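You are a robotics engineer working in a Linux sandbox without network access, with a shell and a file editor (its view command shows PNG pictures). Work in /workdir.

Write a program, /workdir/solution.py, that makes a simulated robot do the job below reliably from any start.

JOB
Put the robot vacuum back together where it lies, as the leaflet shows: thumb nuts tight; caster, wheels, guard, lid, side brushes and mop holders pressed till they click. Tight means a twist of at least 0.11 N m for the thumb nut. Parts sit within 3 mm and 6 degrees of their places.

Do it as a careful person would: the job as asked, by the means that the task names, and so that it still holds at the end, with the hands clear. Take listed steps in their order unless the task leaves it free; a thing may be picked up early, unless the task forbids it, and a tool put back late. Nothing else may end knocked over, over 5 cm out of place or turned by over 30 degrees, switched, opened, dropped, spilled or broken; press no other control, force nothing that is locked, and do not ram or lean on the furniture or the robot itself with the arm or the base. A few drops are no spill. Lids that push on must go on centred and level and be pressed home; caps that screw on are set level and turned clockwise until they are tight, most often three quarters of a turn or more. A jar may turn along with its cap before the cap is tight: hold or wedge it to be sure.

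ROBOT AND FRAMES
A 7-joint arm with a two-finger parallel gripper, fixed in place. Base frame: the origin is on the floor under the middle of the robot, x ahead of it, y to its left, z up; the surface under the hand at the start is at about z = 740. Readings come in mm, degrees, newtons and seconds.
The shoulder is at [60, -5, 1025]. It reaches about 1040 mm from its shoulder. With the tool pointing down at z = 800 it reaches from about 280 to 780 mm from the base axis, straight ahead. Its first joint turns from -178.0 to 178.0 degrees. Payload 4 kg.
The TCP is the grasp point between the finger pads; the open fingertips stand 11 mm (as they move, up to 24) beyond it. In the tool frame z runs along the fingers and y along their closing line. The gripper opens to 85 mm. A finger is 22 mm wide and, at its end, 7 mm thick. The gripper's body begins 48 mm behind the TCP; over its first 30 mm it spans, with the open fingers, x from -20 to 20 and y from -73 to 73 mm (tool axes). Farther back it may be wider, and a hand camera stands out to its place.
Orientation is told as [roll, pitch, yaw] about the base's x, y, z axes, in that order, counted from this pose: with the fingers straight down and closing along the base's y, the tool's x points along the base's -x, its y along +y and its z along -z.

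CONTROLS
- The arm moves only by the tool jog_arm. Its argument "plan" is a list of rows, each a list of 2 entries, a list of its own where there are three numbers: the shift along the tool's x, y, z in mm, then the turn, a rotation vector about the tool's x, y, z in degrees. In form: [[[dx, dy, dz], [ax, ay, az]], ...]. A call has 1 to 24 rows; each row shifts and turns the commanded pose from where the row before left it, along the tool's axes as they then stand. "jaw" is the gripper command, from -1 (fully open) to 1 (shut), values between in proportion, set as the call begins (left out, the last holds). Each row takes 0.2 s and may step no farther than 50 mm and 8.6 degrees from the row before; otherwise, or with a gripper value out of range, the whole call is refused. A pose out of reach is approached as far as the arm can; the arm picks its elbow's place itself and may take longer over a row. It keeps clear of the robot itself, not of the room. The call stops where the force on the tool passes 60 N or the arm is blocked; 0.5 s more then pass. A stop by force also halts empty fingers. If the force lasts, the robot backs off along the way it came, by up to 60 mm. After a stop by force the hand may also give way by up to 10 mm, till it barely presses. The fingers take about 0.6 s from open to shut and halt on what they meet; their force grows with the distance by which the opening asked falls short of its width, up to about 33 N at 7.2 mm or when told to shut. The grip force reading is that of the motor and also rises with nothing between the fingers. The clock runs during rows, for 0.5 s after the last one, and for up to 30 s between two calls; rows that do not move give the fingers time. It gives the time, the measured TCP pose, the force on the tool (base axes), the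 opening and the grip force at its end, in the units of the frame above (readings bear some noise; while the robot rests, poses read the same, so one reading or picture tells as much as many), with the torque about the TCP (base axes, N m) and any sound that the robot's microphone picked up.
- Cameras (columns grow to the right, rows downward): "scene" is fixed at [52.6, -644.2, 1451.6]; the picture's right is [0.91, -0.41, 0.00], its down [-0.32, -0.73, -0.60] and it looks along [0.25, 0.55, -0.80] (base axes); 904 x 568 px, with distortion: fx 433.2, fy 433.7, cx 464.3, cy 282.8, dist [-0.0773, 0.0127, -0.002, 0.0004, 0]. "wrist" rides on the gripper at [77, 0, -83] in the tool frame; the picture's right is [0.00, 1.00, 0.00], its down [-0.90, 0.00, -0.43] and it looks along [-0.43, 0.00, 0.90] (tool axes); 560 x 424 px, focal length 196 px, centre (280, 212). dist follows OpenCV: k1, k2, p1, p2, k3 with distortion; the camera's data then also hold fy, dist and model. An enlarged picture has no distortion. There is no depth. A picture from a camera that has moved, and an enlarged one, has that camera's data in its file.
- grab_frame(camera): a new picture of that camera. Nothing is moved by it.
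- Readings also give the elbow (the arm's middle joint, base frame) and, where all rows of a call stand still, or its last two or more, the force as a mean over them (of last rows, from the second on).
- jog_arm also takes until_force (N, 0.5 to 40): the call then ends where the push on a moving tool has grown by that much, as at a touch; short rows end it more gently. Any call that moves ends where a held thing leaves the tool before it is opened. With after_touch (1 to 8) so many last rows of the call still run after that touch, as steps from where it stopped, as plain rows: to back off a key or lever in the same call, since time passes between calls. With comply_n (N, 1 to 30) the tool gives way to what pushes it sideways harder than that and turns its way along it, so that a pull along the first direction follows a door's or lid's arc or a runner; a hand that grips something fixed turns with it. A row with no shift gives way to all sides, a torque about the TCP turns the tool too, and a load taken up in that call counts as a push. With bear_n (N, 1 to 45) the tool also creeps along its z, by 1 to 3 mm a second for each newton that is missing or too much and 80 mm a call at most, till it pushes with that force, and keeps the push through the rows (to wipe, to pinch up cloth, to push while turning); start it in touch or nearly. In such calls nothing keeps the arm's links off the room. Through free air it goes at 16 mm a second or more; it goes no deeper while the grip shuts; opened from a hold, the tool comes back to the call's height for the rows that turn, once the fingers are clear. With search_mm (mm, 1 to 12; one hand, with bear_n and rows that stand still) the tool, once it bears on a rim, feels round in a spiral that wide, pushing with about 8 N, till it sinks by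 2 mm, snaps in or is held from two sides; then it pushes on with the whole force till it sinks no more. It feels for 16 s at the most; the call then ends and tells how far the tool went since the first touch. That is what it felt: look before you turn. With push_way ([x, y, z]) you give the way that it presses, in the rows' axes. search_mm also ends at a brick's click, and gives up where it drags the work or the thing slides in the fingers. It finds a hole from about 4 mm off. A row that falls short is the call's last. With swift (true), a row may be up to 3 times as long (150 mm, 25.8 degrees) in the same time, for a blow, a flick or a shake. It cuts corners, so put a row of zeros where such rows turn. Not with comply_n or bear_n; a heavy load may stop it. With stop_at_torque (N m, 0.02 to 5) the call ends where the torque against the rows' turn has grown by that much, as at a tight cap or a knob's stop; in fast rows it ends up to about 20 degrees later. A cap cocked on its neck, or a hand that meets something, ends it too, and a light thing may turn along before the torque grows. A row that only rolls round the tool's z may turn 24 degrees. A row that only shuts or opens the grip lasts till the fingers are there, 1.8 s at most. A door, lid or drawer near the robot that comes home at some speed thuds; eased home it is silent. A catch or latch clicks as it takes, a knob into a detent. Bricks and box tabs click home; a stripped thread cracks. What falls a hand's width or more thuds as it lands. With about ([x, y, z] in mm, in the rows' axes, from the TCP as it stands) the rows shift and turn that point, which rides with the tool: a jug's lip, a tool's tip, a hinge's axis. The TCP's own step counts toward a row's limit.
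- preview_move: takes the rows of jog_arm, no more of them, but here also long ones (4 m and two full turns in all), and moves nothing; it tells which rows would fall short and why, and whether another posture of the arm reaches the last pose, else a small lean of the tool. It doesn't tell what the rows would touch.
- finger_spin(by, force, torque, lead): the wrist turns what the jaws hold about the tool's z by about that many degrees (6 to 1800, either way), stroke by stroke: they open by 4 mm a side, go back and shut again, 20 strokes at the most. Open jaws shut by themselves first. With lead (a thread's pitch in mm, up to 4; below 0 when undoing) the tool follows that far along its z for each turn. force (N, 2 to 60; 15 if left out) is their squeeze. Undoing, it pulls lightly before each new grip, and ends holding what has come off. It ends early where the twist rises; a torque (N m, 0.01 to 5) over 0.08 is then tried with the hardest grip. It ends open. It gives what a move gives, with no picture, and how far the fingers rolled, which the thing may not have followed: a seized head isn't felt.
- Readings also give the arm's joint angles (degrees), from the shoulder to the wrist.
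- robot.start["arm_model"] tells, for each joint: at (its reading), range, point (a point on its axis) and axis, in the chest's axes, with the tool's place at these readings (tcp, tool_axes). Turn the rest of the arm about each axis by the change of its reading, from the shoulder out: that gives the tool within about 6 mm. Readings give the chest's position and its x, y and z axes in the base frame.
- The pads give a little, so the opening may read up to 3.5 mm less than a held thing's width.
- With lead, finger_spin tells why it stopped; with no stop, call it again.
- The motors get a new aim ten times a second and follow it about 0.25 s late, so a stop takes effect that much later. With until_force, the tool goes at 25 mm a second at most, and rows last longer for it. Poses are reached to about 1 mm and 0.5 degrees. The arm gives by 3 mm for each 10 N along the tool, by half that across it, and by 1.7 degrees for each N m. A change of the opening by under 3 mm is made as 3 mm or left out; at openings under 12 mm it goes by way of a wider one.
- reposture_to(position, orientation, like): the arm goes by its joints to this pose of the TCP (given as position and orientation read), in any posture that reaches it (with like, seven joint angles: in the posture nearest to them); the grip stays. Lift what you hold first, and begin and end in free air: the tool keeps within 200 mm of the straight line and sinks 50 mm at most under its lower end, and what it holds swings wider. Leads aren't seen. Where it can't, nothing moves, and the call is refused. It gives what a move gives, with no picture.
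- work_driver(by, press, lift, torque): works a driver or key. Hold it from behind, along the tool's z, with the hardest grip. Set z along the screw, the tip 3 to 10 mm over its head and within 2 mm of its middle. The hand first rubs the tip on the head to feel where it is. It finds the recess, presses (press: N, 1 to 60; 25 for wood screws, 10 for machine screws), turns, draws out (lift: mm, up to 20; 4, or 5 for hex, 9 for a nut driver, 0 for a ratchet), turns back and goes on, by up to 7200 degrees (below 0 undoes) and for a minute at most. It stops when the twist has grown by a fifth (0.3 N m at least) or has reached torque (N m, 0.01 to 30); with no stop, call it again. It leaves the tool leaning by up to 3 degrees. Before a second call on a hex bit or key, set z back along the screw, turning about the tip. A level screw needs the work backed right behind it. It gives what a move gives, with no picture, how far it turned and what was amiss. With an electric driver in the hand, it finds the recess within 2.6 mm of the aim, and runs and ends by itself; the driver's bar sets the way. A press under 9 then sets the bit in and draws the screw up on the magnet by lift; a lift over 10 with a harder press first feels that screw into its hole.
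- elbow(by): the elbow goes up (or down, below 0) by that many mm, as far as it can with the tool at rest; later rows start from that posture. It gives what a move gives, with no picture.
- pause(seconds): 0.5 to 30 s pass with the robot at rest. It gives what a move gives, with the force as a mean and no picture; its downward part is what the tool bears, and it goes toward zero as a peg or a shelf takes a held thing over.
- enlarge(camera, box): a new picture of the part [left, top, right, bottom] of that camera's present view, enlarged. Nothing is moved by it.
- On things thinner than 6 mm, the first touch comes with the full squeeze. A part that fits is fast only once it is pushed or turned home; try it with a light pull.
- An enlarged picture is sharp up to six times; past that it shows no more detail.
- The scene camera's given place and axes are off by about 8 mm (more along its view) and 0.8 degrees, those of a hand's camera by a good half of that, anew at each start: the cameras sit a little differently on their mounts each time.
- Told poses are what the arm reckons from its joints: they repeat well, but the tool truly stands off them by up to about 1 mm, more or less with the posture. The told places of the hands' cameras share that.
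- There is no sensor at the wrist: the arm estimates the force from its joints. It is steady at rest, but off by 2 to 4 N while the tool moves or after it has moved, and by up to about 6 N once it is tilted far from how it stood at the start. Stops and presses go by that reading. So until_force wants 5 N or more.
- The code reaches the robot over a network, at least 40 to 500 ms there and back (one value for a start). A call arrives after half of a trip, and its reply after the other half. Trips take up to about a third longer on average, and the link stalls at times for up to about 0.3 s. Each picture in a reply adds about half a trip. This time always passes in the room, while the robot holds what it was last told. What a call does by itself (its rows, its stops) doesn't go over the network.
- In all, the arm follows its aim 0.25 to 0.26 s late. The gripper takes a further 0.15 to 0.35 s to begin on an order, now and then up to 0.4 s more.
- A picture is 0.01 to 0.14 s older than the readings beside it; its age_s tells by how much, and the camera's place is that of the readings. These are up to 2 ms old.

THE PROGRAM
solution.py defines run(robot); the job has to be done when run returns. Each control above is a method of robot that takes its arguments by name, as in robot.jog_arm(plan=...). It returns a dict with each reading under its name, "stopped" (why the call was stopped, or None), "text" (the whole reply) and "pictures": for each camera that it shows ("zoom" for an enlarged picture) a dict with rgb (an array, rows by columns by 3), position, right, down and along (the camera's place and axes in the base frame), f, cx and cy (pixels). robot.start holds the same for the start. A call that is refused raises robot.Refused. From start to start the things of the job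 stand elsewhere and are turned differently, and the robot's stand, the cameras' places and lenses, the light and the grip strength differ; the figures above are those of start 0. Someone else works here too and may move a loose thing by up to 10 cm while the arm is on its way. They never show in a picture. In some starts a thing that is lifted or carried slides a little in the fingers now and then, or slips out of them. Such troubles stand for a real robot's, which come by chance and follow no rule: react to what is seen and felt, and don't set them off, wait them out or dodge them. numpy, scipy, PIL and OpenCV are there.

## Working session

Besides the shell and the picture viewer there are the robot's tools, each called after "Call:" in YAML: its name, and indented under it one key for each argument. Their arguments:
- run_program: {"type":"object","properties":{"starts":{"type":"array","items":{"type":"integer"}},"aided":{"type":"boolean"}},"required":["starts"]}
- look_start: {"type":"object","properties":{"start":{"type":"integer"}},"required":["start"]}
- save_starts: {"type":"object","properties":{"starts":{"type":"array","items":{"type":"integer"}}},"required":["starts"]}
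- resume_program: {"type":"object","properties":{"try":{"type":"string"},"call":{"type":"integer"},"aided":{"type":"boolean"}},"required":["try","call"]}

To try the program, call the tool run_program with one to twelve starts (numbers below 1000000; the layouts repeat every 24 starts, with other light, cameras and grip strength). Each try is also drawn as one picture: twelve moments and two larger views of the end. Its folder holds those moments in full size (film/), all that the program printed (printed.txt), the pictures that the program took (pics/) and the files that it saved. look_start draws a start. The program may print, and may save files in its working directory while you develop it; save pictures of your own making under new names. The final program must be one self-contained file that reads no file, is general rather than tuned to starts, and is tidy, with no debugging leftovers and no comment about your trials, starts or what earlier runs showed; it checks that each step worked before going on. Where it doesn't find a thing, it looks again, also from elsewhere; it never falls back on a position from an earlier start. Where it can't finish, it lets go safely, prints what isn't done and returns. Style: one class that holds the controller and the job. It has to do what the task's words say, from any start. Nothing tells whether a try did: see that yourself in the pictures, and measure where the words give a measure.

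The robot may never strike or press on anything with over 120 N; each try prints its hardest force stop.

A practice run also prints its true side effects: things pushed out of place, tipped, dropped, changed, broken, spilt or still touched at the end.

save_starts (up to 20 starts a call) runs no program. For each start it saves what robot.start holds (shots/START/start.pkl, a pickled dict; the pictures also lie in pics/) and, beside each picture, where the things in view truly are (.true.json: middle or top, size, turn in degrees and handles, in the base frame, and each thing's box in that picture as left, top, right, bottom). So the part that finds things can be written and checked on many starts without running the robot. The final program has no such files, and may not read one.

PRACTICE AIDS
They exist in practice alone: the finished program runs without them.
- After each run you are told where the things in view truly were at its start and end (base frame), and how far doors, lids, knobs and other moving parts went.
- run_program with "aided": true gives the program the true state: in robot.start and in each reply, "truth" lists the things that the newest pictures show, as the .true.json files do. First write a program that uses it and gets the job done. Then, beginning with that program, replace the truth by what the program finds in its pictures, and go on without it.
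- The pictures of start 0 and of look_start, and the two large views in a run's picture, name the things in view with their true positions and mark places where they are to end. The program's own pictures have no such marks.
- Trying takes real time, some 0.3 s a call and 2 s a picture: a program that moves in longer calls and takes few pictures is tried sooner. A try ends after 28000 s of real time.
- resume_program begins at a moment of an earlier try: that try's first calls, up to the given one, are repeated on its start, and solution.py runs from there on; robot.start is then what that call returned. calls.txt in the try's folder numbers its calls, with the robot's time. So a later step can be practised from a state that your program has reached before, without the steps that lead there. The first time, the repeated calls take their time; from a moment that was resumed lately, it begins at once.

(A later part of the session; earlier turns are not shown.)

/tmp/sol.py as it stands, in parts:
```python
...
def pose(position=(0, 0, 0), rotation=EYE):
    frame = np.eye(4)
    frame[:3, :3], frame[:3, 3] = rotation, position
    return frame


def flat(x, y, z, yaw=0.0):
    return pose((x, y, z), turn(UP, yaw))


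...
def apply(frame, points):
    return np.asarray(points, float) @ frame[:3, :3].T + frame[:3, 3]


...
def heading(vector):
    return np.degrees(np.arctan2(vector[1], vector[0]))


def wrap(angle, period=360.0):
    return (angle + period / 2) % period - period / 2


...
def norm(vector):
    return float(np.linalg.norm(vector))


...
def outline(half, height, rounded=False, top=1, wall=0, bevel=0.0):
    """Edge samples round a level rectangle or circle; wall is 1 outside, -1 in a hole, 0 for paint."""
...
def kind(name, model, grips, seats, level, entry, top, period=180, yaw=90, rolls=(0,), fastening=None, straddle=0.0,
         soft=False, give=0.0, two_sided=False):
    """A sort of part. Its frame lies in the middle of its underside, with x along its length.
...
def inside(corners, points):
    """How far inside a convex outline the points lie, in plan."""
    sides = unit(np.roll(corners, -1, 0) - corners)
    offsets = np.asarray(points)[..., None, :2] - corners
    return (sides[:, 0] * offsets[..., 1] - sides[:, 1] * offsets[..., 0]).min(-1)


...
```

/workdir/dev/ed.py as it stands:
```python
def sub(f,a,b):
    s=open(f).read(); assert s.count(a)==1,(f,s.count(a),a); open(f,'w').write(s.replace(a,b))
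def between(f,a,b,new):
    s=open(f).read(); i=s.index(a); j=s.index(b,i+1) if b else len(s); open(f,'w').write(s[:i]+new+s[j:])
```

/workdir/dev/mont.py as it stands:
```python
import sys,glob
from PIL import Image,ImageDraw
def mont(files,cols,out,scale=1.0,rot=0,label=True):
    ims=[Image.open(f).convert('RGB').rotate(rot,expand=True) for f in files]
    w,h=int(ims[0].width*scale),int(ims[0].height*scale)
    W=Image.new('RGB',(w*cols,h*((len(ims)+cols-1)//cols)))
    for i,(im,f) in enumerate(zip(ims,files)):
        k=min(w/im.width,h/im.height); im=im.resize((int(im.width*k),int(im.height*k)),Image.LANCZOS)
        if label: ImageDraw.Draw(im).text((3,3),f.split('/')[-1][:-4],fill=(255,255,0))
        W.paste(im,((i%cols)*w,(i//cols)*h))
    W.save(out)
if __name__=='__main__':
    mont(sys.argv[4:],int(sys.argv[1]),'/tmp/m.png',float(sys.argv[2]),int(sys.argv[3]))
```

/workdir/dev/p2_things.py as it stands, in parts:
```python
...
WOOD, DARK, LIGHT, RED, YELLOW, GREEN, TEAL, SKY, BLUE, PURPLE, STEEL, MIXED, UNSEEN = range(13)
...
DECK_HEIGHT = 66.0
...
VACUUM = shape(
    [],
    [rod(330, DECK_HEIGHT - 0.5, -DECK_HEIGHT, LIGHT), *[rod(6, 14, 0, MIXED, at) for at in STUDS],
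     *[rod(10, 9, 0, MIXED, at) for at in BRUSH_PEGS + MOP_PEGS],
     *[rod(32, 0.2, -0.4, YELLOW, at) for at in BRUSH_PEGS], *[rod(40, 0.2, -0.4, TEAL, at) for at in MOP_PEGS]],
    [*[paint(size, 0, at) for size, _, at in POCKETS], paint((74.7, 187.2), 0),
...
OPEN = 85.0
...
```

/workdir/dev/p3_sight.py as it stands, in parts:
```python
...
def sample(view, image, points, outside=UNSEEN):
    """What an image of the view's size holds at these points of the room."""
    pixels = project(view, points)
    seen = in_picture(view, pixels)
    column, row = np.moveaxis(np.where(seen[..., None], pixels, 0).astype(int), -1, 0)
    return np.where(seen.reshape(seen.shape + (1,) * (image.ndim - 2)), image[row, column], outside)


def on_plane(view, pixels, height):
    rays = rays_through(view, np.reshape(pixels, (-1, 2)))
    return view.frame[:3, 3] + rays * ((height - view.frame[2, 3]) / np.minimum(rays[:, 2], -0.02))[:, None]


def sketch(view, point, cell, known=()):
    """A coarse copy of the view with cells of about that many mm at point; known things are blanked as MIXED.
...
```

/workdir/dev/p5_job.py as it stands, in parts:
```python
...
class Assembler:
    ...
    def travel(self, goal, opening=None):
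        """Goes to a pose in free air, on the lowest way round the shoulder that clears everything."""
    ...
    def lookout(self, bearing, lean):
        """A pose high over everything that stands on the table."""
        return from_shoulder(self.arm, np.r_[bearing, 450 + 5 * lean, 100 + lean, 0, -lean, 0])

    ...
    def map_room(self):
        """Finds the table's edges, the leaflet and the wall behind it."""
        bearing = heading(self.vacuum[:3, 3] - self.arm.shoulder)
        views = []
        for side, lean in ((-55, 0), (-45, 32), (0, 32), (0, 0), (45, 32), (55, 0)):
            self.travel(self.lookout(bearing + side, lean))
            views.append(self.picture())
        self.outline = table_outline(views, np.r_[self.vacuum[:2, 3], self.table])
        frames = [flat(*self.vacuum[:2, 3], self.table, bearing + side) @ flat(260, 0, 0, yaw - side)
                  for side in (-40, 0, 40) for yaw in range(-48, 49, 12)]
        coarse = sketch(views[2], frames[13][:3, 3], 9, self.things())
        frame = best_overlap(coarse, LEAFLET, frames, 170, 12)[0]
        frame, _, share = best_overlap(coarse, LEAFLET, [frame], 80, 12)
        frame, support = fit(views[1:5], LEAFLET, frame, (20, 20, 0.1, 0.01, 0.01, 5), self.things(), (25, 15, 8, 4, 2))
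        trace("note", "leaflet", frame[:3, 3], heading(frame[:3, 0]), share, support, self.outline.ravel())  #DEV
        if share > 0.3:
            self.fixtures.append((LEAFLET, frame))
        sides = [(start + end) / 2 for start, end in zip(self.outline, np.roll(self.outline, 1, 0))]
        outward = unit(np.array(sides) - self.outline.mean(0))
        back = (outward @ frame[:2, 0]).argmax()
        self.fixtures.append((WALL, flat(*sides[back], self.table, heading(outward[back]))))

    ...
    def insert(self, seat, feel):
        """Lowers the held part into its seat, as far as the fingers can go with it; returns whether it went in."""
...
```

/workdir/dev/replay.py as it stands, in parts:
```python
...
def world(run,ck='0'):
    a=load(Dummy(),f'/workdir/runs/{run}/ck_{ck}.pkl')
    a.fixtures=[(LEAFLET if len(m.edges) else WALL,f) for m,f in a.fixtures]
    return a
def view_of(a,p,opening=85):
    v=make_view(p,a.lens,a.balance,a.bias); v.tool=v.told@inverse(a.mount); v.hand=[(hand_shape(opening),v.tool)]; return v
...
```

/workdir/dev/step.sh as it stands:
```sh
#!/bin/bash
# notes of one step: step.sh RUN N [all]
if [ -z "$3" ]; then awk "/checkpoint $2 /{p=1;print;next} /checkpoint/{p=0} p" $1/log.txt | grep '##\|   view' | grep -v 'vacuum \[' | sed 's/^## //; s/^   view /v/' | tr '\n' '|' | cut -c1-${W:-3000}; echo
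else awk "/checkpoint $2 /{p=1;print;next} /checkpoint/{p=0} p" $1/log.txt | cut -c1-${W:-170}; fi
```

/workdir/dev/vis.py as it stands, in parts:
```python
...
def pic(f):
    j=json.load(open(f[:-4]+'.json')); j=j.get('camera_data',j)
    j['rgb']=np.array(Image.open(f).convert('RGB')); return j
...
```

```bash
cd /workdir/dev; cat > /tmp/f.py <<'EOF'
import sys; sys.path.insert(0,'/workdir/dev')
from replay import *
for run,names in (('019_start8',('battery cover','foam filter')),('019_start0',('foam filter',)),('018_start32',('foam filter',)),('019_start4',('side brush',)),('019_start6',('ball caster',))):
    a=world(run); print(run,a.outline.round().ravel())
    for p in a.loose:
        if p.kind.name in names: print('  ',p.kind.name,p.frame[:3,3].round(),p.frame[2,2].round(2),round(p.trust,2), 'inside %.0f'%inside(a.outline,p.frame[:3,3]))
EOF
python /tmp/f.py; cd ../runs/019_start8; grep -c . log.txt; awk '/checkpoint 0/{exit} /view|##/' log.txt | tr '\n' ' '; python ../../dev/mont.py 4 0.8 0 v00[1-9].jpg v01[0-2].jpg
```

```text
019_start8 [ 971. -776.  971.  654.  261.  654.  261. -776.]
   foam filter [ 923. -749.  740.] 1.0 1.23 inside 27
   battery cover [ 653. -754.  740.] 1.0 1.26 inside 22
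   foam filter [ 432. -299.  740.] 1.0 1.87 inside 171
   battery cover [537. 400. 740.] 1.0 1.69 inside 254
   battery cover [659. 625. 740.] 1.0 1.35 inside 29
   battery cover [529. 625. 740.] 1.0 1.19 inside 29
019_start0 [ 920. -780.  920.  655.  210.  655.  210. -780.]
   foam filter [ 872. -749.  740.] 1.0 1.32 inside 30
   foam filter [ 630. -750.  740.] 1.0 1.23 inside 30
   foam filter [ 388. -318.  740.] 1.0 1.62 inside 179
   foam filter [885. 606. 740.] 1.0 1.33 inside 35
018_start32 [ 964. -786.  977.  649.  272.  656.  259. -779.]
   foam filter [ 912. -751.  740.] 1.0 1.25 inside 34
   foam filter [ 663. -751.  740.] 1.0 1.2 inside 32
   foam filter [ 432. -299.  740.] 1.0 1.73 inside 169
019_start4 [1021. -430. 1021.  935.  311.  935.  311. -430.]
   side brush [ 578. -287.  740.] 1.0 1.33 inside 143
019_start6 [1018. -779. 1018.  656.  313.  656.  313. -779.]
   ball caster [ 778. -759.  755.] 0.0 1.18 inside 20
   ball caster [527. 303. 740.] 1.0 1.49 inside 213
580
## vacuum 0.80 1.00 ## mount [76.76 -0.01 -83.01] [-0.58 0.13 0.00] ## lens [-1.02 2.66 -1.61 -0.47 -0.16 -0.03] [505.73 -70.96 804.47] ## lens [-1.01 3.04 -2.99 -0.47 -0.16 -0.02] [505.77 -70.96 805.91] ## leaflet [701.47 -145.76 739.82] -2.22 0.89 0.62 [970.77 -775.96 970.77 654.04 260.77 654.04 260.77 -775.96]    view 1    view 2    view 3    view 4    view 5    view 6    view 7    view 8    view 9    view 10    view 11    view 12    view 13    view 14    view 15    view 16    view 17    view 18 ## wrong counts {'battery cover': 4, 'foam filter': 2} 
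```

View /tmp/m.png

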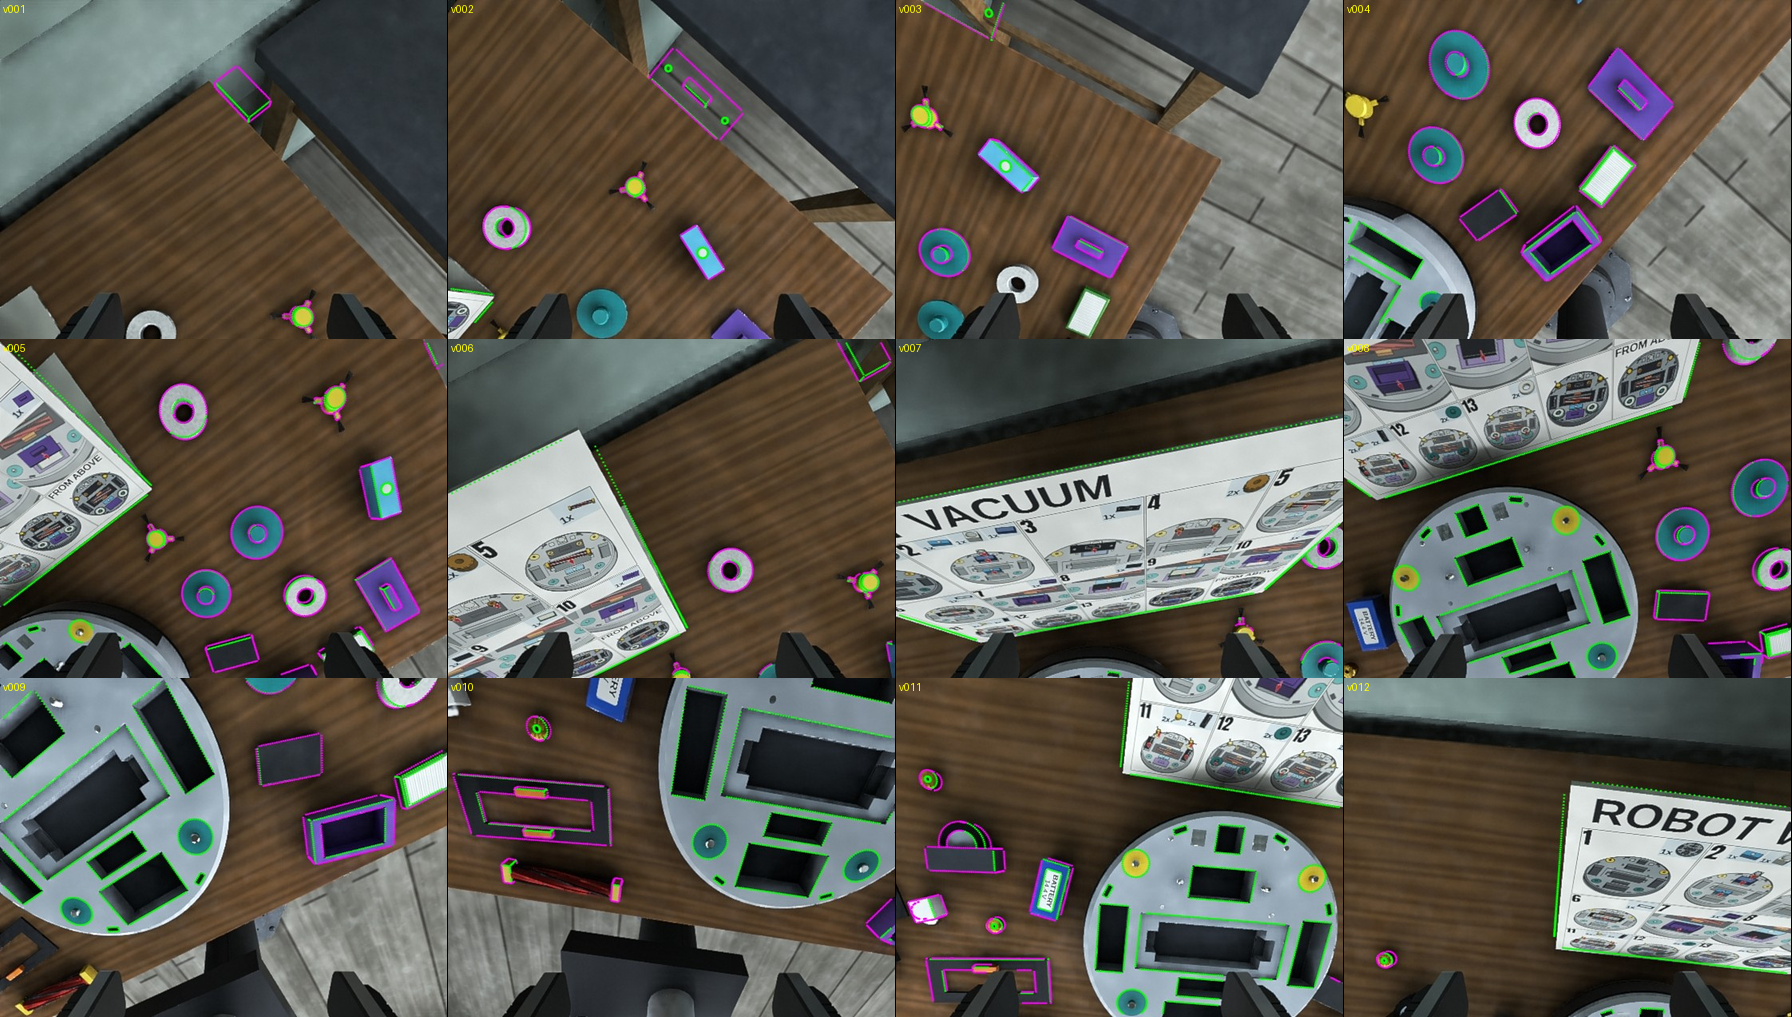

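```bash
cd /workdir/dev; cat vis.py; cat > /tmp/e3.py <<'EOF'
import sys; sys.path.insert(0,'/workdir/dev')
from ed import *
f='/workdir/dev/p3_sight.py'
between(f,'def table_outline(views, centre):','def inside',
'''def table_outline(views, centre):
    """The corners of the wooden top on which centre lies, as far as 900 mm from it."""
    steps = 5.0 * np.arange(-180, 181)
    grid = np.stack([*np.meshgrid(steps, steps), np.zeros((361, 361))], -1)
    radius = np.linalg.norm(grid, axis=-1)
    sketches = [sketch(view, on_plane(view, view.centre, centre[2])[0], 4) for view in views]

    def wood(frame):
        votes = [np.select([seen == WOOD, np.isin(seen, (DARK, LIGHT))], [1, -1])
                 for seen in (sample(coarse, coarse.classes, apply(frame, grid)) for coarse in sketches)]
        mask = np.uint8(np.sum(votes, 0) > 0)
        return cv2.morphologyEx(mask, cv2.MORPH_OPEN, cv2.getStructuringElement(cv2.MORPH_ELLIPSE, (9, 9)))

    frame = flat(*centre, cv2.minAreaRect(cv2.findNonZero(wood(pose(centre)) * (radius < 560)))[2])
    mask = wood(frame)
    (left, right), (low, high) = (steps[profile > 0.5 * profile.max()][[0, -1]] for profile in (mask.sum(0), mask.sum(1)))
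    return apply(frame, [(left, low, 0), (right, low, 0), (right, high, 0), (left, high, 0)])[:, :2]


''')
EOF
cp p3_sight.py /tmp/p3_before.py; python /tmp/e3.py
cat > outl.py <<'EOF'
from replay import *
for run in sys.argv[1:]:
    try: a=world(run)
    except Exception as e: continue
    fs=sorted(glob.glob(f'/workdir/runs/{run}/pics/*_zoom.png'))[9:15]
    vs=[view_of(a,pic(f),0) for f in fs]
    o=table_outline(vs,np.r_[a.vacuum[:2,3],a.table])
    d=lambda o:(sorted(round(norm(o[k]-o[0])) for k in (1,3)),round(wrap(heading(o[1]-o[0]),90),1),(o.mean(0)-a.vacuum[:2,3]).round())
    print(run,*d(a.outline),'->',*d(o), 'min inside %.0f'%min(inside(o,p.frame[:3,3]) for p in a.loose if p.trust>1.4))
EOF
python outl.py $(cd ../runs; ls -d 01[789]_*)
```

```text
import sys,pickle,glob; sys.path.insert(0,'/workdir/dev')
from p3_sight import *
from PIL import Image
PAL=np.array([(150,100,50),(30,30,30),(230,230,230),(255,0,0),(255,255,0),(0,200,0),(0,150,150),(100,200,255),(0,0,255),(160,0,255),(0,0,0),(255,128,128),(90,90,90)],np.uint8)
def grid(ims,cols,out='/tmp/m.png',scale=1):
    ims=[cv2.resize(np.ascontiguousarray(i),None,fx=scale,fy=scale,interpolation=cv2.INTER_AREA if scale<1 else cv2.INTER_NEAREST) for i in ims]
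    h=max(i.shape[0] for i in ims); w=max(i.shape[1] for i in ims)
    W=np.zeros((h*((len(ims)+cols-1)//cols),w*cols,3),np.uint8)
    for k,i in enumerate(ims): W[k//cols*h:k//cols*h+i.shape[0],k%cols*w:k%cols*w+i.shape[1]]=i
    Image.fromarray(W).save(out)
def data(s): return pickle.load(open(f'/workdir/runs/009_start{s}/data.pkl','rb'))
def overlay(view,things,scale=1,others=()):
    im=cv2.resize(view.rgb,None,fx=scale,fy=scale,interpolation=cv2.INTER_CUBIC)
    for m,f in things:
        if not len(m.edges): continue
        p,_,rim=visible_edges(view,m,f,others)
        for q,r in zip(project(view,p)*scale-.5,rim): cv2.circle(im,(int(round(q[0]*16)),int(round(q[1]*16))),12,(255,0,255) if r else (0,255,0),-1,cv2.LINE_AA,4)
    return im
import json,os
def pic(f):
    j=json.load(open(f[:-4]+'.json')); j=j.get('camera_data',j)
    j['rgb']=np.array(Image.open(f).convert('RGB')); return j
def zooms(run): return [pic(f) for f in sorted(glob.glob(f'/workdir/runs/{run}/pics/*_zoom.png'))]
017_start26 [685, 1360] 1.7 [147.  24.] -> [705, 1550] 0.0 [142. 125.] min inside 62
017_start27 [700, 1430] 0.0 [165.  20.] -> [685, 1540] 0.0 [148. 130.] min inside 34
017_start29 [710, 1380] 0.0 [100.  35.] -> [690, 1545] 0.9 [ 93. 129.] min inside 44
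017_start34 [700, 1430] 0.0 [140.  15.] -> [705, 1545] 0.0 [137. 127.] min inside 43
017_start35 [710, 1385] 0.0 [145.  48.] -> [665, 1545] 2.0 [138. 132.] min inside 38
017_start36 [710, 1435] 0.0 [135.  17.] -> [700, 1545] 0.0 [130. 127.] min inside 38
017_start37 [705, 1430] 0.0 [152.  20.] -> [700, 1540] -0.5 [151. 129.] min inside 37
017_start38 [695, 1375] 0.0 [172.  13.] -> [695, 1570] -0.4 [168. 114.] min inside 47
017_start39 [700, 1425] 0.7 [135.  19.] -> [705, 1550] 0.0 [132. 125.] min inside 34
017_start40 [710, 1430] 0.0 [140.  15.] -> [700, 1545] 0.0 [135. 128.] min inside 51
018_start26 [705, 1370] 0.0 [148.  30.] -> [705, 1550] 0.0 [142. 125.] min inside 62
018_start29 [705, 1375] 0.6 [97. 34.] -> [705, 1540] 0.0 [ 98. 130.] min inside 45
018_start32 [705, 1435] -0.5 [113.   7.] -> [705, 1555] 0.0 [107. 123.] min inside 47
018_start33 [710, 1375] 0.8 [95. 29.] -> [710, 1550] 0.0 [ 95. 125.] min inside 53
018_start35 [705, 1385] 0.7 [142.  44.] -> [670, 1540] 1.7 [136. 134.] min inside 41
018_start38 [705, 1370] 0.0 [172.  15.] -> [700, 1570] 0.0 [165. 115.] min inside 52
019_start0 [710, 1435] 0.0 [135.  18.] -> [700, 1545] -0.5 [131. 126.] min inside 18
019_start1 [705, 1380] 0.9 [132.  37.] -> [695, 1545] -0.6 [129. 126.] min inside 40
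019_start4 [710, 1365] 0.0 [100.  42.] -> [705, 1535] 0.0 [ 98. 132.] min inside 34
019_start6 [705, 1435] 0.0 [78. 13.] -> [700, 1550] 0.4 [ 74. 125.] min inside 34
019_start7 [705, 1405] 0.5 [82. 33.] -> [695, 1540] 1.5 [ 74. 132.] min inside 33
019_start8 [710, 1430] 0.0 [110.  10.] -> [700, 1555] 0.0 [105. 122.] min inside 46
```

```bash
cd /workdir/dev; cat > /tmp/f.py <<'EOF'
import sys; sys.path.insert(0,'/workdir/dev')
from replay import *
run='019_start8'; a=world(run)
fs=sorted(glob.glob(f'/workdir/runs/{run}/pics/*_zoom.png'))[9:15]
vs=[view_of(a,pic(f),0) for f in fs]
steps=5.0*np.arange(-180,181); G=np.stack([*np.meshgrid(steps,steps),np.zeros((361,361))],-1)+np.r_[a.vacuum[:2,3],a.table]
grid([v.rgb for v in vs]+[sample(v,v.rgb,G,0).astype(np.uint8) for v in vs],6,scale=0.6)
EOF
python /tmp/f.py
```

```text
(no output)
```

View /tmp/m.png

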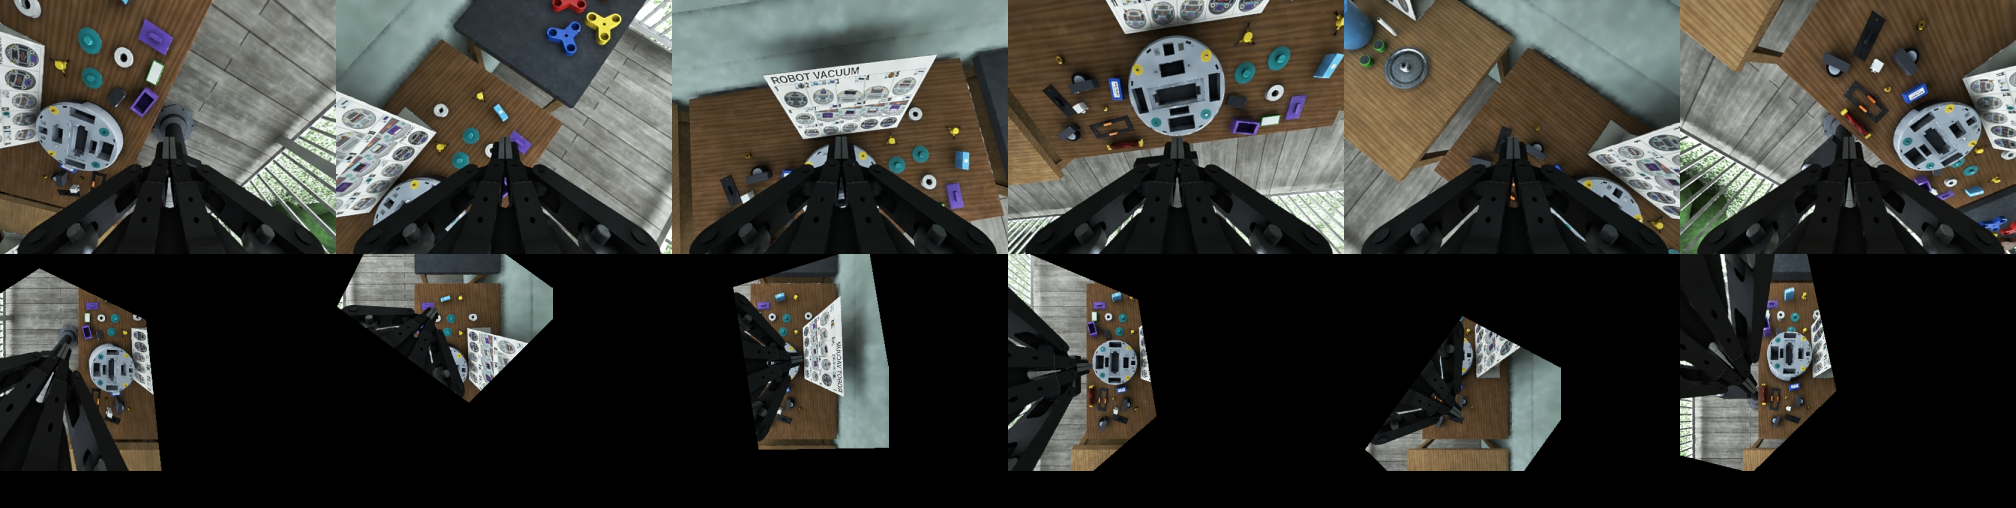

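```bash
cd /workdir/dev; cat > /tmp/e3.py <<'EOF'
import sys; sys.path.insert(0,'/workdir/dev')
from ed import *
f='/workdir/dev/p3_sight.py'
between(f,'    def wood(frame):','        mask = np.uint8(np.sum(votes',
'''    def wood(frame):
        votes = []
        for view, coarse in zip(views, sketches):
            seen, shade = sample(coarse, coarse.classes, apply(frame, grid)), sample(view, view.smooth[..., 1], apply(frame, grid))
            near = (seen == WOOD) & (radius < 480)
            usual = np.median(shade[near]) if near.any() else 0
            votes.append(np.select([seen >= MIXED, (seen != WOOD) | (shade > 1.6 * usual), shade > 0.6 * usual], [0, -1, 1]))
''')
sub('/workdir/dev/p5_job.py','self.travel(self.lookout(bearing + side, lean))','self.travel(self.lookout(bearing + side, lean), OPEN)')
EOF
python /tmp/e3.py; python outl.py $(cd ../runs; ls -d 01[789]_*)
```

```text
017_start26 [685, 1360] 1.7 [147.  24.] -> [510, 1290] 0.0 [240.   0.] min inside -133
017_start27 [700, 1430] 0.0 [165.  20.] -> [445, 1295] 0.0 [223.   7.] min inside -161
017_start29 [710, 1380] 0.0 [100.  35.] -> [690, 1285] 0.0 [105.   2.] min inside 30
017_start34 [700, 1430] 0.0 [140.  15.] -> [615, 1285] 0.0 [177.  -3.] min inside -42
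017_start35 [710, 1385] 0.0 [145.  48.] -> [685, 1290] 1.0 [142.   7.] min inside 42
017_start36 [710, 1435] 0.0 [135.  17.] -> [680, 1290] 0.0 [130.  -0.] min inside 28
017_start37 [705, 1430] 0.0 [152.  20.] -> [695, 1290] -0.4 [153.   4.] min inside 33
017_start38 [695, 1375] 0.0 [172.  13.] -> [570, 1290] -0.8 [220. -23.] min inside -70
017_start39 [700, 1425] 0.7 [135.  19.] -> [680, 1295] 0.0 [130.  -3.] min inside 24
017_start40 [710, 1430] 0.0 [140.  15.] -> [670, 1295] 0.0 [130.   2.] min inside 41
018_start26 [705, 1370] 0.0 [148.  30.] -> [510, 1295] 0.0 [240.  -3.] min inside -133
018_start29 [705, 1375] 0.6 [97. 34.] -> [650, 1285] 0.0 [125.   2.] min inside -10
018_start32 [705, 1435] -0.5 [113.   7.] -> [685, 1290] 0.0 [102. -10.] min inside 42
018_start33 [710, 1375] 0.8 [95. 29.] -> [705, 1285] 0.3 [98. -7.] min inside 50
018_start35 [705, 1385] 0.7 [142.  44.] -> [685, 1285] 1.3 [142.   6.] min inside 44
018_start38 [705, 1370] 0.0 [172.  15.] -> [565, 1290] -0.8 [222. -23.] min inside -75
019_start0 [710, 1435] 0.0 [135.  18.] -> [650, 1290] 0.0 [115.   0.] min inside 9
019_start1 [705, 1380] 0.9 [132.  37.] -> [700, 1290] 0.0 [135.  -0.] min inside 38
019_start4 [710, 1365] 0.0 [100.  42.] -> [705, 1290] 0.0 [98. 10.] min inside 34
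019_start6 [705, 1435] 0.0 [78. 13.] -> [700, 1290] 0.0 [75. -5.] min inside 33
019_start7 [705, 1405] 0.5 [82. 33.] -> [690, 1290] 1.4 [80.  2.] min inside 29
019_start8 [710, 1430] 0.0 [110.  10.] -> [680, 1290] 0.0 [100. -10.] min inside 41
```

```bash
cd /workdir/dev; cat > /tmp/e3.py <<'EOF'
import sys; sys.path.insert(0,'/workdir/dev')
from ed import *
f='/workdir/dev/p3_sight.py'
between(f,'def table_outline(views, centre):','def inside',
'''def table_outline(views, vacuum):
    """The corners of the wooden top on which the vacuum lies, as far as 900 mm from it."""
    centre, steps = vacuum[:3, 3] - DECK_HEIGHT * UP, 5.0 * np.arange(-180, 181)
    grid = np.stack([*np.meshgrid(steps, steps), np.zeros((361, 361))], -1)
    radius = np.linalg.norm(grid, axis=-1)
    sketches = [sketch(view, on_plane(view, view.centre, centre[2])[0], 4, [(VACUUM, vacuum)]) for view in views]

    def wood(frame):
        votes, points = [], apply(frame, grid)
        for view, coarse in zip(views, sketches):
            seen, shade = sample(coarse, coarse.classes, points), sample(view, view.smooth[..., 1], points)
            brown = seen == WOOD
            usual = np.median(shade[brown & (radius < 480)]) if (brown & (radius < 480)).any() else 0
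            other = np.isin(seen, (DARK, LIGHT)) | brown & (shade > 1.6 * usual)
            votes.append(np.select([other, brown & (shade > 0.6 * usual)], [-1, 1]))
        mask = cv2.morphologyEx(np.uint8(np.sum(votes, 0) > 0), cv2.MORPH_OPEN, np.ones((5, 5), np.uint8))
        return cv2.morphologyEx(mask | (radius < 165), cv2.MORPH_CLOSE, np.ones((25, 25), np.uint8))

    frame = flat(*centre, cv2.minAreaRect(cv2.findNonZero(wood(pose(centre)) * (radius < 560)))[2])
    mask = wood(frame)
    (left, right), (low, high) = (steps[count > 0.4 * count.max()][[0, -1]] for count in (mask.sum(0), mask.sum(1)))
    return apply(frame, [(left, low, 0), (right, low, 0), (right, high, 0), (left, high, 0)])[:, :2]


''')
sub('/workdir/dev/p5_job.py','table_outline(views, np.r_[self.vacuum[:2, 3], self.table])','table_outline(views, self.vacuum)')
sub('/workdir/dev/outl.py','np.r_[a.vacuum[:2,3],a.table]','a.vacuum')
EOF
python /tmp/e3.py; python outl.py $(cd ../runs; ls -d 01[789]_*)
```

```text
017_start26 [685, 1360] 1.7 [147.  24.] -> [685, 1295] 0.0 [152.  -2.] min inside 42
017_start27 [700, 1430] 0.0 [165.  20.] -> [690, 1295] 0.0 [150.   7.] min inside 34
017_start29 [710, 1380] 0.0 [100.  35.] -> [705, 1295] 0.0 [98. -3.] min inside 45
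017_start34 [700, 1430] 0.0 [140.  15.] -> [705, 1295] 0.0 [137.  -3.] min inside 43
017_start35 [710, 1385] 0.0 [145.  48.] -> [705, 1380] 0.0 [143.  50.] min inside 46
017_start36 [710, 1435] 0.0 [135.  17.] -> [700, 1300] 0.0 [130.  -0.] min inside 38
017_start37 [705, 1430] 0.0 [152.  20.] -> [705, 1290] -0.4 [153.   4.] min inside 38
017_start38 [695, 1375] 0.0 [172.  13.] -> [655, 1295] -0.5 [152. -24.] min inside 42
017_start39 [700, 1425] 0.7 [135.  19.] -> [710, 1300] 0.0 [135.  -0.] min inside 34
017_start40 [710, 1430] 0.0 [140.  15.] -> [705, 1295] 0.0 [138.   2.] min inside 51
018_start26 [705, 1370] 0.0 [148.  30.] -> [695, 1295] 0.0 [148.  -3.] min inside 52
018_start29 [705, 1375] 0.6 [97. 34.] -> [700, 1290] 0.0 [95. -0.] min inside 45
018_start32 [705, 1435] -0.5 [113.   7.] -> [675, 1340] 0.0 [92. 10.] min inside 47
018_start33 [710, 1375] 0.8 [95. 29.] -> [705, 1290] 0.0 [98. -5.] min inside 48
018_start35 [705, 1385] 0.7 [142.  44.] -> [700, 1380] 0.0 [140.  50.] min inside 46
018_start38 [705, 1370] 0.0 [172.  15.] -> [660, 1295] -0.5 [155. -24.] min inside 42
019_start0 [710, 1435] 0.0 [135.  18.] -> [700, 1290] 0.0 [130.   0.] min inside 19
019_start1 [705, 1380] 0.9 [132.  37.] -> [705, 1300] 0.0 [133.  -0.] min inside 43
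019_start4 [710, 1365] 0.0 [100.  42.] -> [705, 1380] 0.0 [98. 55.] min inside 34
019_start6 [705, 1435] 0.0 [78. 13.] -> [705, 1325] 0.0 [78. 13.] min inside 33
019_start7 [705, 1405] 0.5 [82. 33.] -> [700, 1340] 0.8 [75. 26.] min inside 38
019_start8 [710, 1430] 0.0 [110.  10.] -> [710, 1295] 0.0 [110.  -8.] min inside 46
```

```bash
cd /workdir; W=2500 dev/step.sh runs/019_start0 3; echo;  W=2500 dev/step.sh runs/019_start7 5; W=2500 dev/step.sh runs/019_start7 14
```

```text
#### checkpoint 3 call 254|deck 0.98|v53|located battery cover [445.14 337.26 740.03] 1.00 1.94|v54|move battery cover final True tilt 0 skew 0|v55|approach [-0.05 0.18 0.04 -0.00 -0.00 -0.01] 0.81|gripped battery cover 40 39.90 32.20 [-0.37 -0.48 0.75]|hold [0.09 0.16 -0.24 -0.00 -0.19 -0.10] 0.91|v56|PROVOKED battery cover|TROUBLE battery cover it slipped out of the fingers|v57|v58|on table? [538.24 73.73 755.02]|on table? [514.04 -746.95 755.02]|on table? [413.49 -733.37 755.02]|on table? [253.39 -744.86 755.02]|on table? [564.19 -732.04 755.02]|on table? [724.04 -745.15 755.02]|on table? [832.75 587.69 755.02]|forget foam filter 0.68 0.32|v59|v60|v61|v62|v63|v64|v65|v66|v67|v68|v69|v70|v71|v72|v73|v74|v75|v76|v77|forget foam filter 0.38 0.33|forget foam filter 0.30 0.37|forget battery cover 0.14 0.34|forget ball caster -0.11 0.12|v78|located battery cover [635.75 -770.99 740.02] 1.00 1.20|v79|move battery cover final False tilt 60 skew 12|v80|approach [-0.16 0.69 -0.00 0.00 -0.00 -0.01] 0.32|TROUBLE battery cover it no longer lies where it was seen|v81|v82|on deck? 56.53 19.45 165.41 110.41|on deck? -18.50 14.96 54.23 49.15|on deck? -140.25 28.59 -69.12 1.38|on deck? 59.06 19.93 202.05 184.91|on deck? 6.76 15.72 151.27 119.50|on deck? -148.08 50.22 -11.73 38.45|on table? [576.21 -759.05 755.02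]|on table? [556.75 -731.55 755.02]|on table? [721.99 -739.08 755.02]|on table? [892.21 -744.08 755.02]|on table? [412.39 -732.73 755.02]|on table? [252.86 -743.41 755.02]|on table? [539.46 88.92 755.02]|forget battery cover 0.11 0.34|v83|v84|v85|v86|v87|v88|v89|v90|v91|forget roller guard 0.43 0.53|v92|v93|v94|v95|v96|v97|v98|v99|v100|v101|v102|v103|v104|v105|v106|forget foam filter 0.17 0.26|v107|v108|v109|v110|v111|v112|v113|v114|v115|v116|v117|forget foam filter 0.66 0.14|v118|v119|v120|forget foam filter 0.65 0.30|v121|v122|v123|v124|v125|v126|v127|v128|v129|v130|v131|forget foam filter 0.49 0.31|v132|v133|v134|v135|v136|v137|TROUBLE battery cover it is not to be seen|FAILED it is not to be seen|


#### checkpoint 5 call 516|deck 0.95|v100|located thumb nut [306.59 751.31 740.02] 1.00 1.58|v101|move thumb nut final False tilt 15 skew 0|v102|approach [0.52 0.11 0.00 -0.00 0.00 -0.00] 0.72|gripped thumb nut 22.50 22.80 28.70 [-0.09 0.06 0.17]|PROVOKED thumb nut|TROUBLE thumb nut it slipped out of the fingers|v103|v104|on deck? 74.91 49.91 4.43 1.72|on deck? 78.40 45.29 22.79 4.60|on table? [307.28 750.79 755.02]|found thumb nut [307.67 750.73 740.15] [-0.01 -0.01 1.00] 1.17|v105|move thumb nut final False tilt 15 skew 0|v106|approach [0.43 -0.29 0.00 -0.00 0.00 0.00] 0.63|gripped thumb nut 22.50 22.80 28.40 [0.12 -0.18 0.28]|hold [0.03 0.43 0.50 0.01 -0.01 0.00] 0.83|v107|hold [0.01 0.17 0.05 0.00 -0.00 0.00] 0.84|v108|set down -0.47|v109|located thumb nut [420.75 -340.40 740.02] 1.00 1.58|v110|move thumb nut final True tilt 0 skew 0|v111|approach [-0.40 -0.25 0.00 0.00 0.00 0.00] 0.79|gripped thumb nut 22.50 22.80 29.90 [0.07 -0.28 0.42]|hold [-0.01 0.48 -0.09 0.01 -0.00 -0.00] 0.87|v112|hold [-0.00 0.19 0.03 0.01 -0.01 -0.00] 0.87|v113|v114|hold [-0.00 0.06 0.04 0.00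 -0.01 -0.00] 0.88|v115|v116|lowered 9.83 11.70 -1.42 False|spun [-0.44 0.85 7.11] 0.22 360.00 |spun [-0.84 0.25 3.51] 0.58 720.00 |spun [-0.44 0.35 1.91] 0.61 720.00 |spun [-0.74 -0.25 2.71] 0.50 342.00 the twist at the wrist rose to the torque asked for|pushed -0.09 True|

#### checkpoint 14 call 980|deck 0.90|v196|located drive wheel [665.81 575.12 758.12] 0.00 1.72|v197|move drive wheel final False tilt 60 skew 0|v198|approach [0.61 -0.26 0.01 0.00 0.00 0.02] 0.72|gripped drive wheel 62 62.40 29.20 [-0.49 0.91 0.20]|hold [0.48 0.43 0.03 -0.04 0.04 0.30] 0.57|v199|hold [0.20 0.12 0.00 -0.02 0.01 0.23] 0.52|v200|set down 0.96|v201|v202|located drive wheel [605.04 505.77 758.12] 0.00 1.68|v203|move drive wheel final False tilt -90 skew 0|v204|approach [0.39 -0.41 0.02 -0.00 -0.00 -0.01] 0.78|gripped drive wheel 60 59.60 34.00 [-0.64 -0.22 0.22]|hold [0.33 0.47 -0.08 -0.02 -0.03 0.06] 0.81|v205|hold [0.03 0.03 -0.01 -0.01 -0.00 0.07] 0.23|v206|TROUBLE drive wheel the arm was stopped on its way|hold [-0.00 -0.05 -0.01 -0.00 -0.01 0.12] 0.22|v207|set down -4.04|v208|located drive wheel [422.09 525.37 758.12] -0.00 1.69|v209|move drive wheel final False tilt -90 skew 0|v210|approach [-0.01 -0.43 0.02 0.00 -0.00 0.10] 0.78|gripped drive wheel 60 59.60 34.10 [-0.18 -0.32 0.23]|hold [0.52 0.43 -0.09 -0.00 -0.10 0.05] 0.82|v211|hold [0.15 -0.11 -0.01 -0.03 -0.02 0.74] 0.36|v212|TROUBLE drive wheel the arm was stopped on its way|hold [-0.09 0.03 -0.00 -0.02 0.00 0.32] 0.42|v213|set down -4.48|v214|located drive wheel [424.54 529.77 758.12] -0.00 1.63|v215|move drive wheel final False tilt -90 skew 0|v216|approach [0.45 -0.60 0.01 0.00 -0.00 0.15] 0.81|gripped drive wheel 60 59.60 34.30 [-0.58 -0.33 0.84]|hold [0.00 0.42 -0.09 -0.00 -0.05 -0.05] 0.83|v217|TROUBLE drive wheel the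 arm was stopped on its way|hold [-2.34 -0.17 -12.98 -0.26 17.92 0.81] 0.52|v218|set down -0.19|v219|located drive wheel [423.89 528.82 758.12] 0.00 1.65|v220|move drive wheel final False tilt -90 skew 0|v221|approach [0.38 -0.32 0.01 0.00 -0.00 -0.10] 0.78|gripped drive wheel 60 59.60 34.90 [0.13 0.23 0.13]|hold [0.44 0.38 -0.08 -0.01 -0.04 -0.12] 0.81|v222|hold [0.41 -0.20 0.02 -0.00 0.04 0.36] 0.33|v223|TROUBLE drive wheel the arm was stopped on its way|FAILED the arm was stopped on its way|
```

```bash
cd /workdir/runs; W=180 ../dev/step.sh 019_start7 14 all | sed -n 50,75p; python ../dev/mont.py 3 1 0 019_start0/v057.jpg 019_start0/v058.jpg 019_start0/v082.jpg 019_start7/v201.jpg 019_start7/v206.jpg 019_start7/v207.jpg
```

```text
   t2159 [576.00 474.90 771.10] lean 0 F [-1.40 -0.60 3.00] w 59.60 34.00 j3 -1 j7 3 err 0.8  
## gripped drive wheel 60 59.60 34.00 [-0.64 -0.22 0.22]
   t2160 [575.00 474.00 815.20] lean 0 F [-0.80 0.30 -0.10] w 59.60 34.40 j3 -1 j7 3 err 1.0  
## hold [0.33 0.47 -0.08 -0.02 -0.03 0.06] 0.81
   view 205
   t2164 [330.70 452.20 870.40] lean 0 F [-0.60 0.80 -1.30] w 59.60 34.30 j3 0 j7 -19 err 0.8  
   t2165 [336.50 457.80 846.30] lean 3 F [-2.30 -5.80 48.50] w 58.80 32.20 j3 2 j7 -21 err 31.4  
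## hold [0.03 0.03 -0.01 -0.01 -0.00 0.07] 0.23
   view 206
   t2167 [338.50 459.30 846.70] lean 3 F [-0.90 -0.10 6.10] w 58.80 31.30 j3 2 j7 -21 err 61.6 stopped in row 2: the force on the tool passed its limit at 68 N (the readings are fr
## TROUBLE drive wheel the arm was stopped on its way
   t2169 [335.90 458.50 895.40] lean 3 F [-1.20 -0.40 -0.30] w 58.80 31.30 j3 1 j7 -21 err 1.6  {'stops so far': '1, the hardest at 68 N'}
   t2170 [392.50 491.30 870.40] lean 0 F [-1.20 0.30 -1.00] w 58.80 31.70 j3 -2 j7 -7 err 0.6  {'stops so far': '1, the hardest at 68 N'}
   t2172 [392.00 491.60 815.30] lean 0 F [0.50 0.70 -0.40] w 58.80 31.20 j3 -2 j7 -7 err 0.8  {'stops so far': '1, the hardest at 68 N'}
## hold [-0.00 -0.05 -0.01 -0.00 -0.01 0.12] 0.22
   view 207
   t2174 [392.90 490.80 785.70] lean 0 F [-0.70 0.30 -0.80] w 58.80 31.20 j3 -2 j7 -7 err 0.7  {'stops so far': '1, the hardest at 68 N'}
   t2177 [393.00 491.00 766.90] lean 0 F [-1.40 -0.30 1.00] w 58.80 31.00 j3 -2 j7 -7 err 1.2  {'stops so far': '1, the hardest at 68 N'}
## set down -4.04
   t2179 [392.90 491.00 767.00] lean 0 F [-1.20 0.00 2.00] w 70.00 0.00 j3 -2 j7 -7 err 1.2  {'stops so far': '1, the hardest at 68 N'}
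   t2181 [392.90 490.90 816.80] lean 0 F [-0.90 1.00 0.80] w 70.00 0.00 j3 -3 j7 -7 err 1.0  {'stops so far': '1, the hardest at 68 N'}
   t2183 [364.90 450.40 942.40] lean 11 F [-0.80 -0.20 -0.70] w 84.80 0.10 j3 -5 j7 -3 err 1.2  {'stops so far': '1, the hardest at 68 N'}
   t2184 [366.40 450.20 942.00] lean 10 F [-1.60 -0.50 -0.40] w 84.80 0.00 j3 -5 j7 -2 err 0.6  {'stops so far': '1, the hardest at 68 N'}
   view 208
## located drive wheel [422.09 525.37 758.12] -0.00 1.69
   view 209
```

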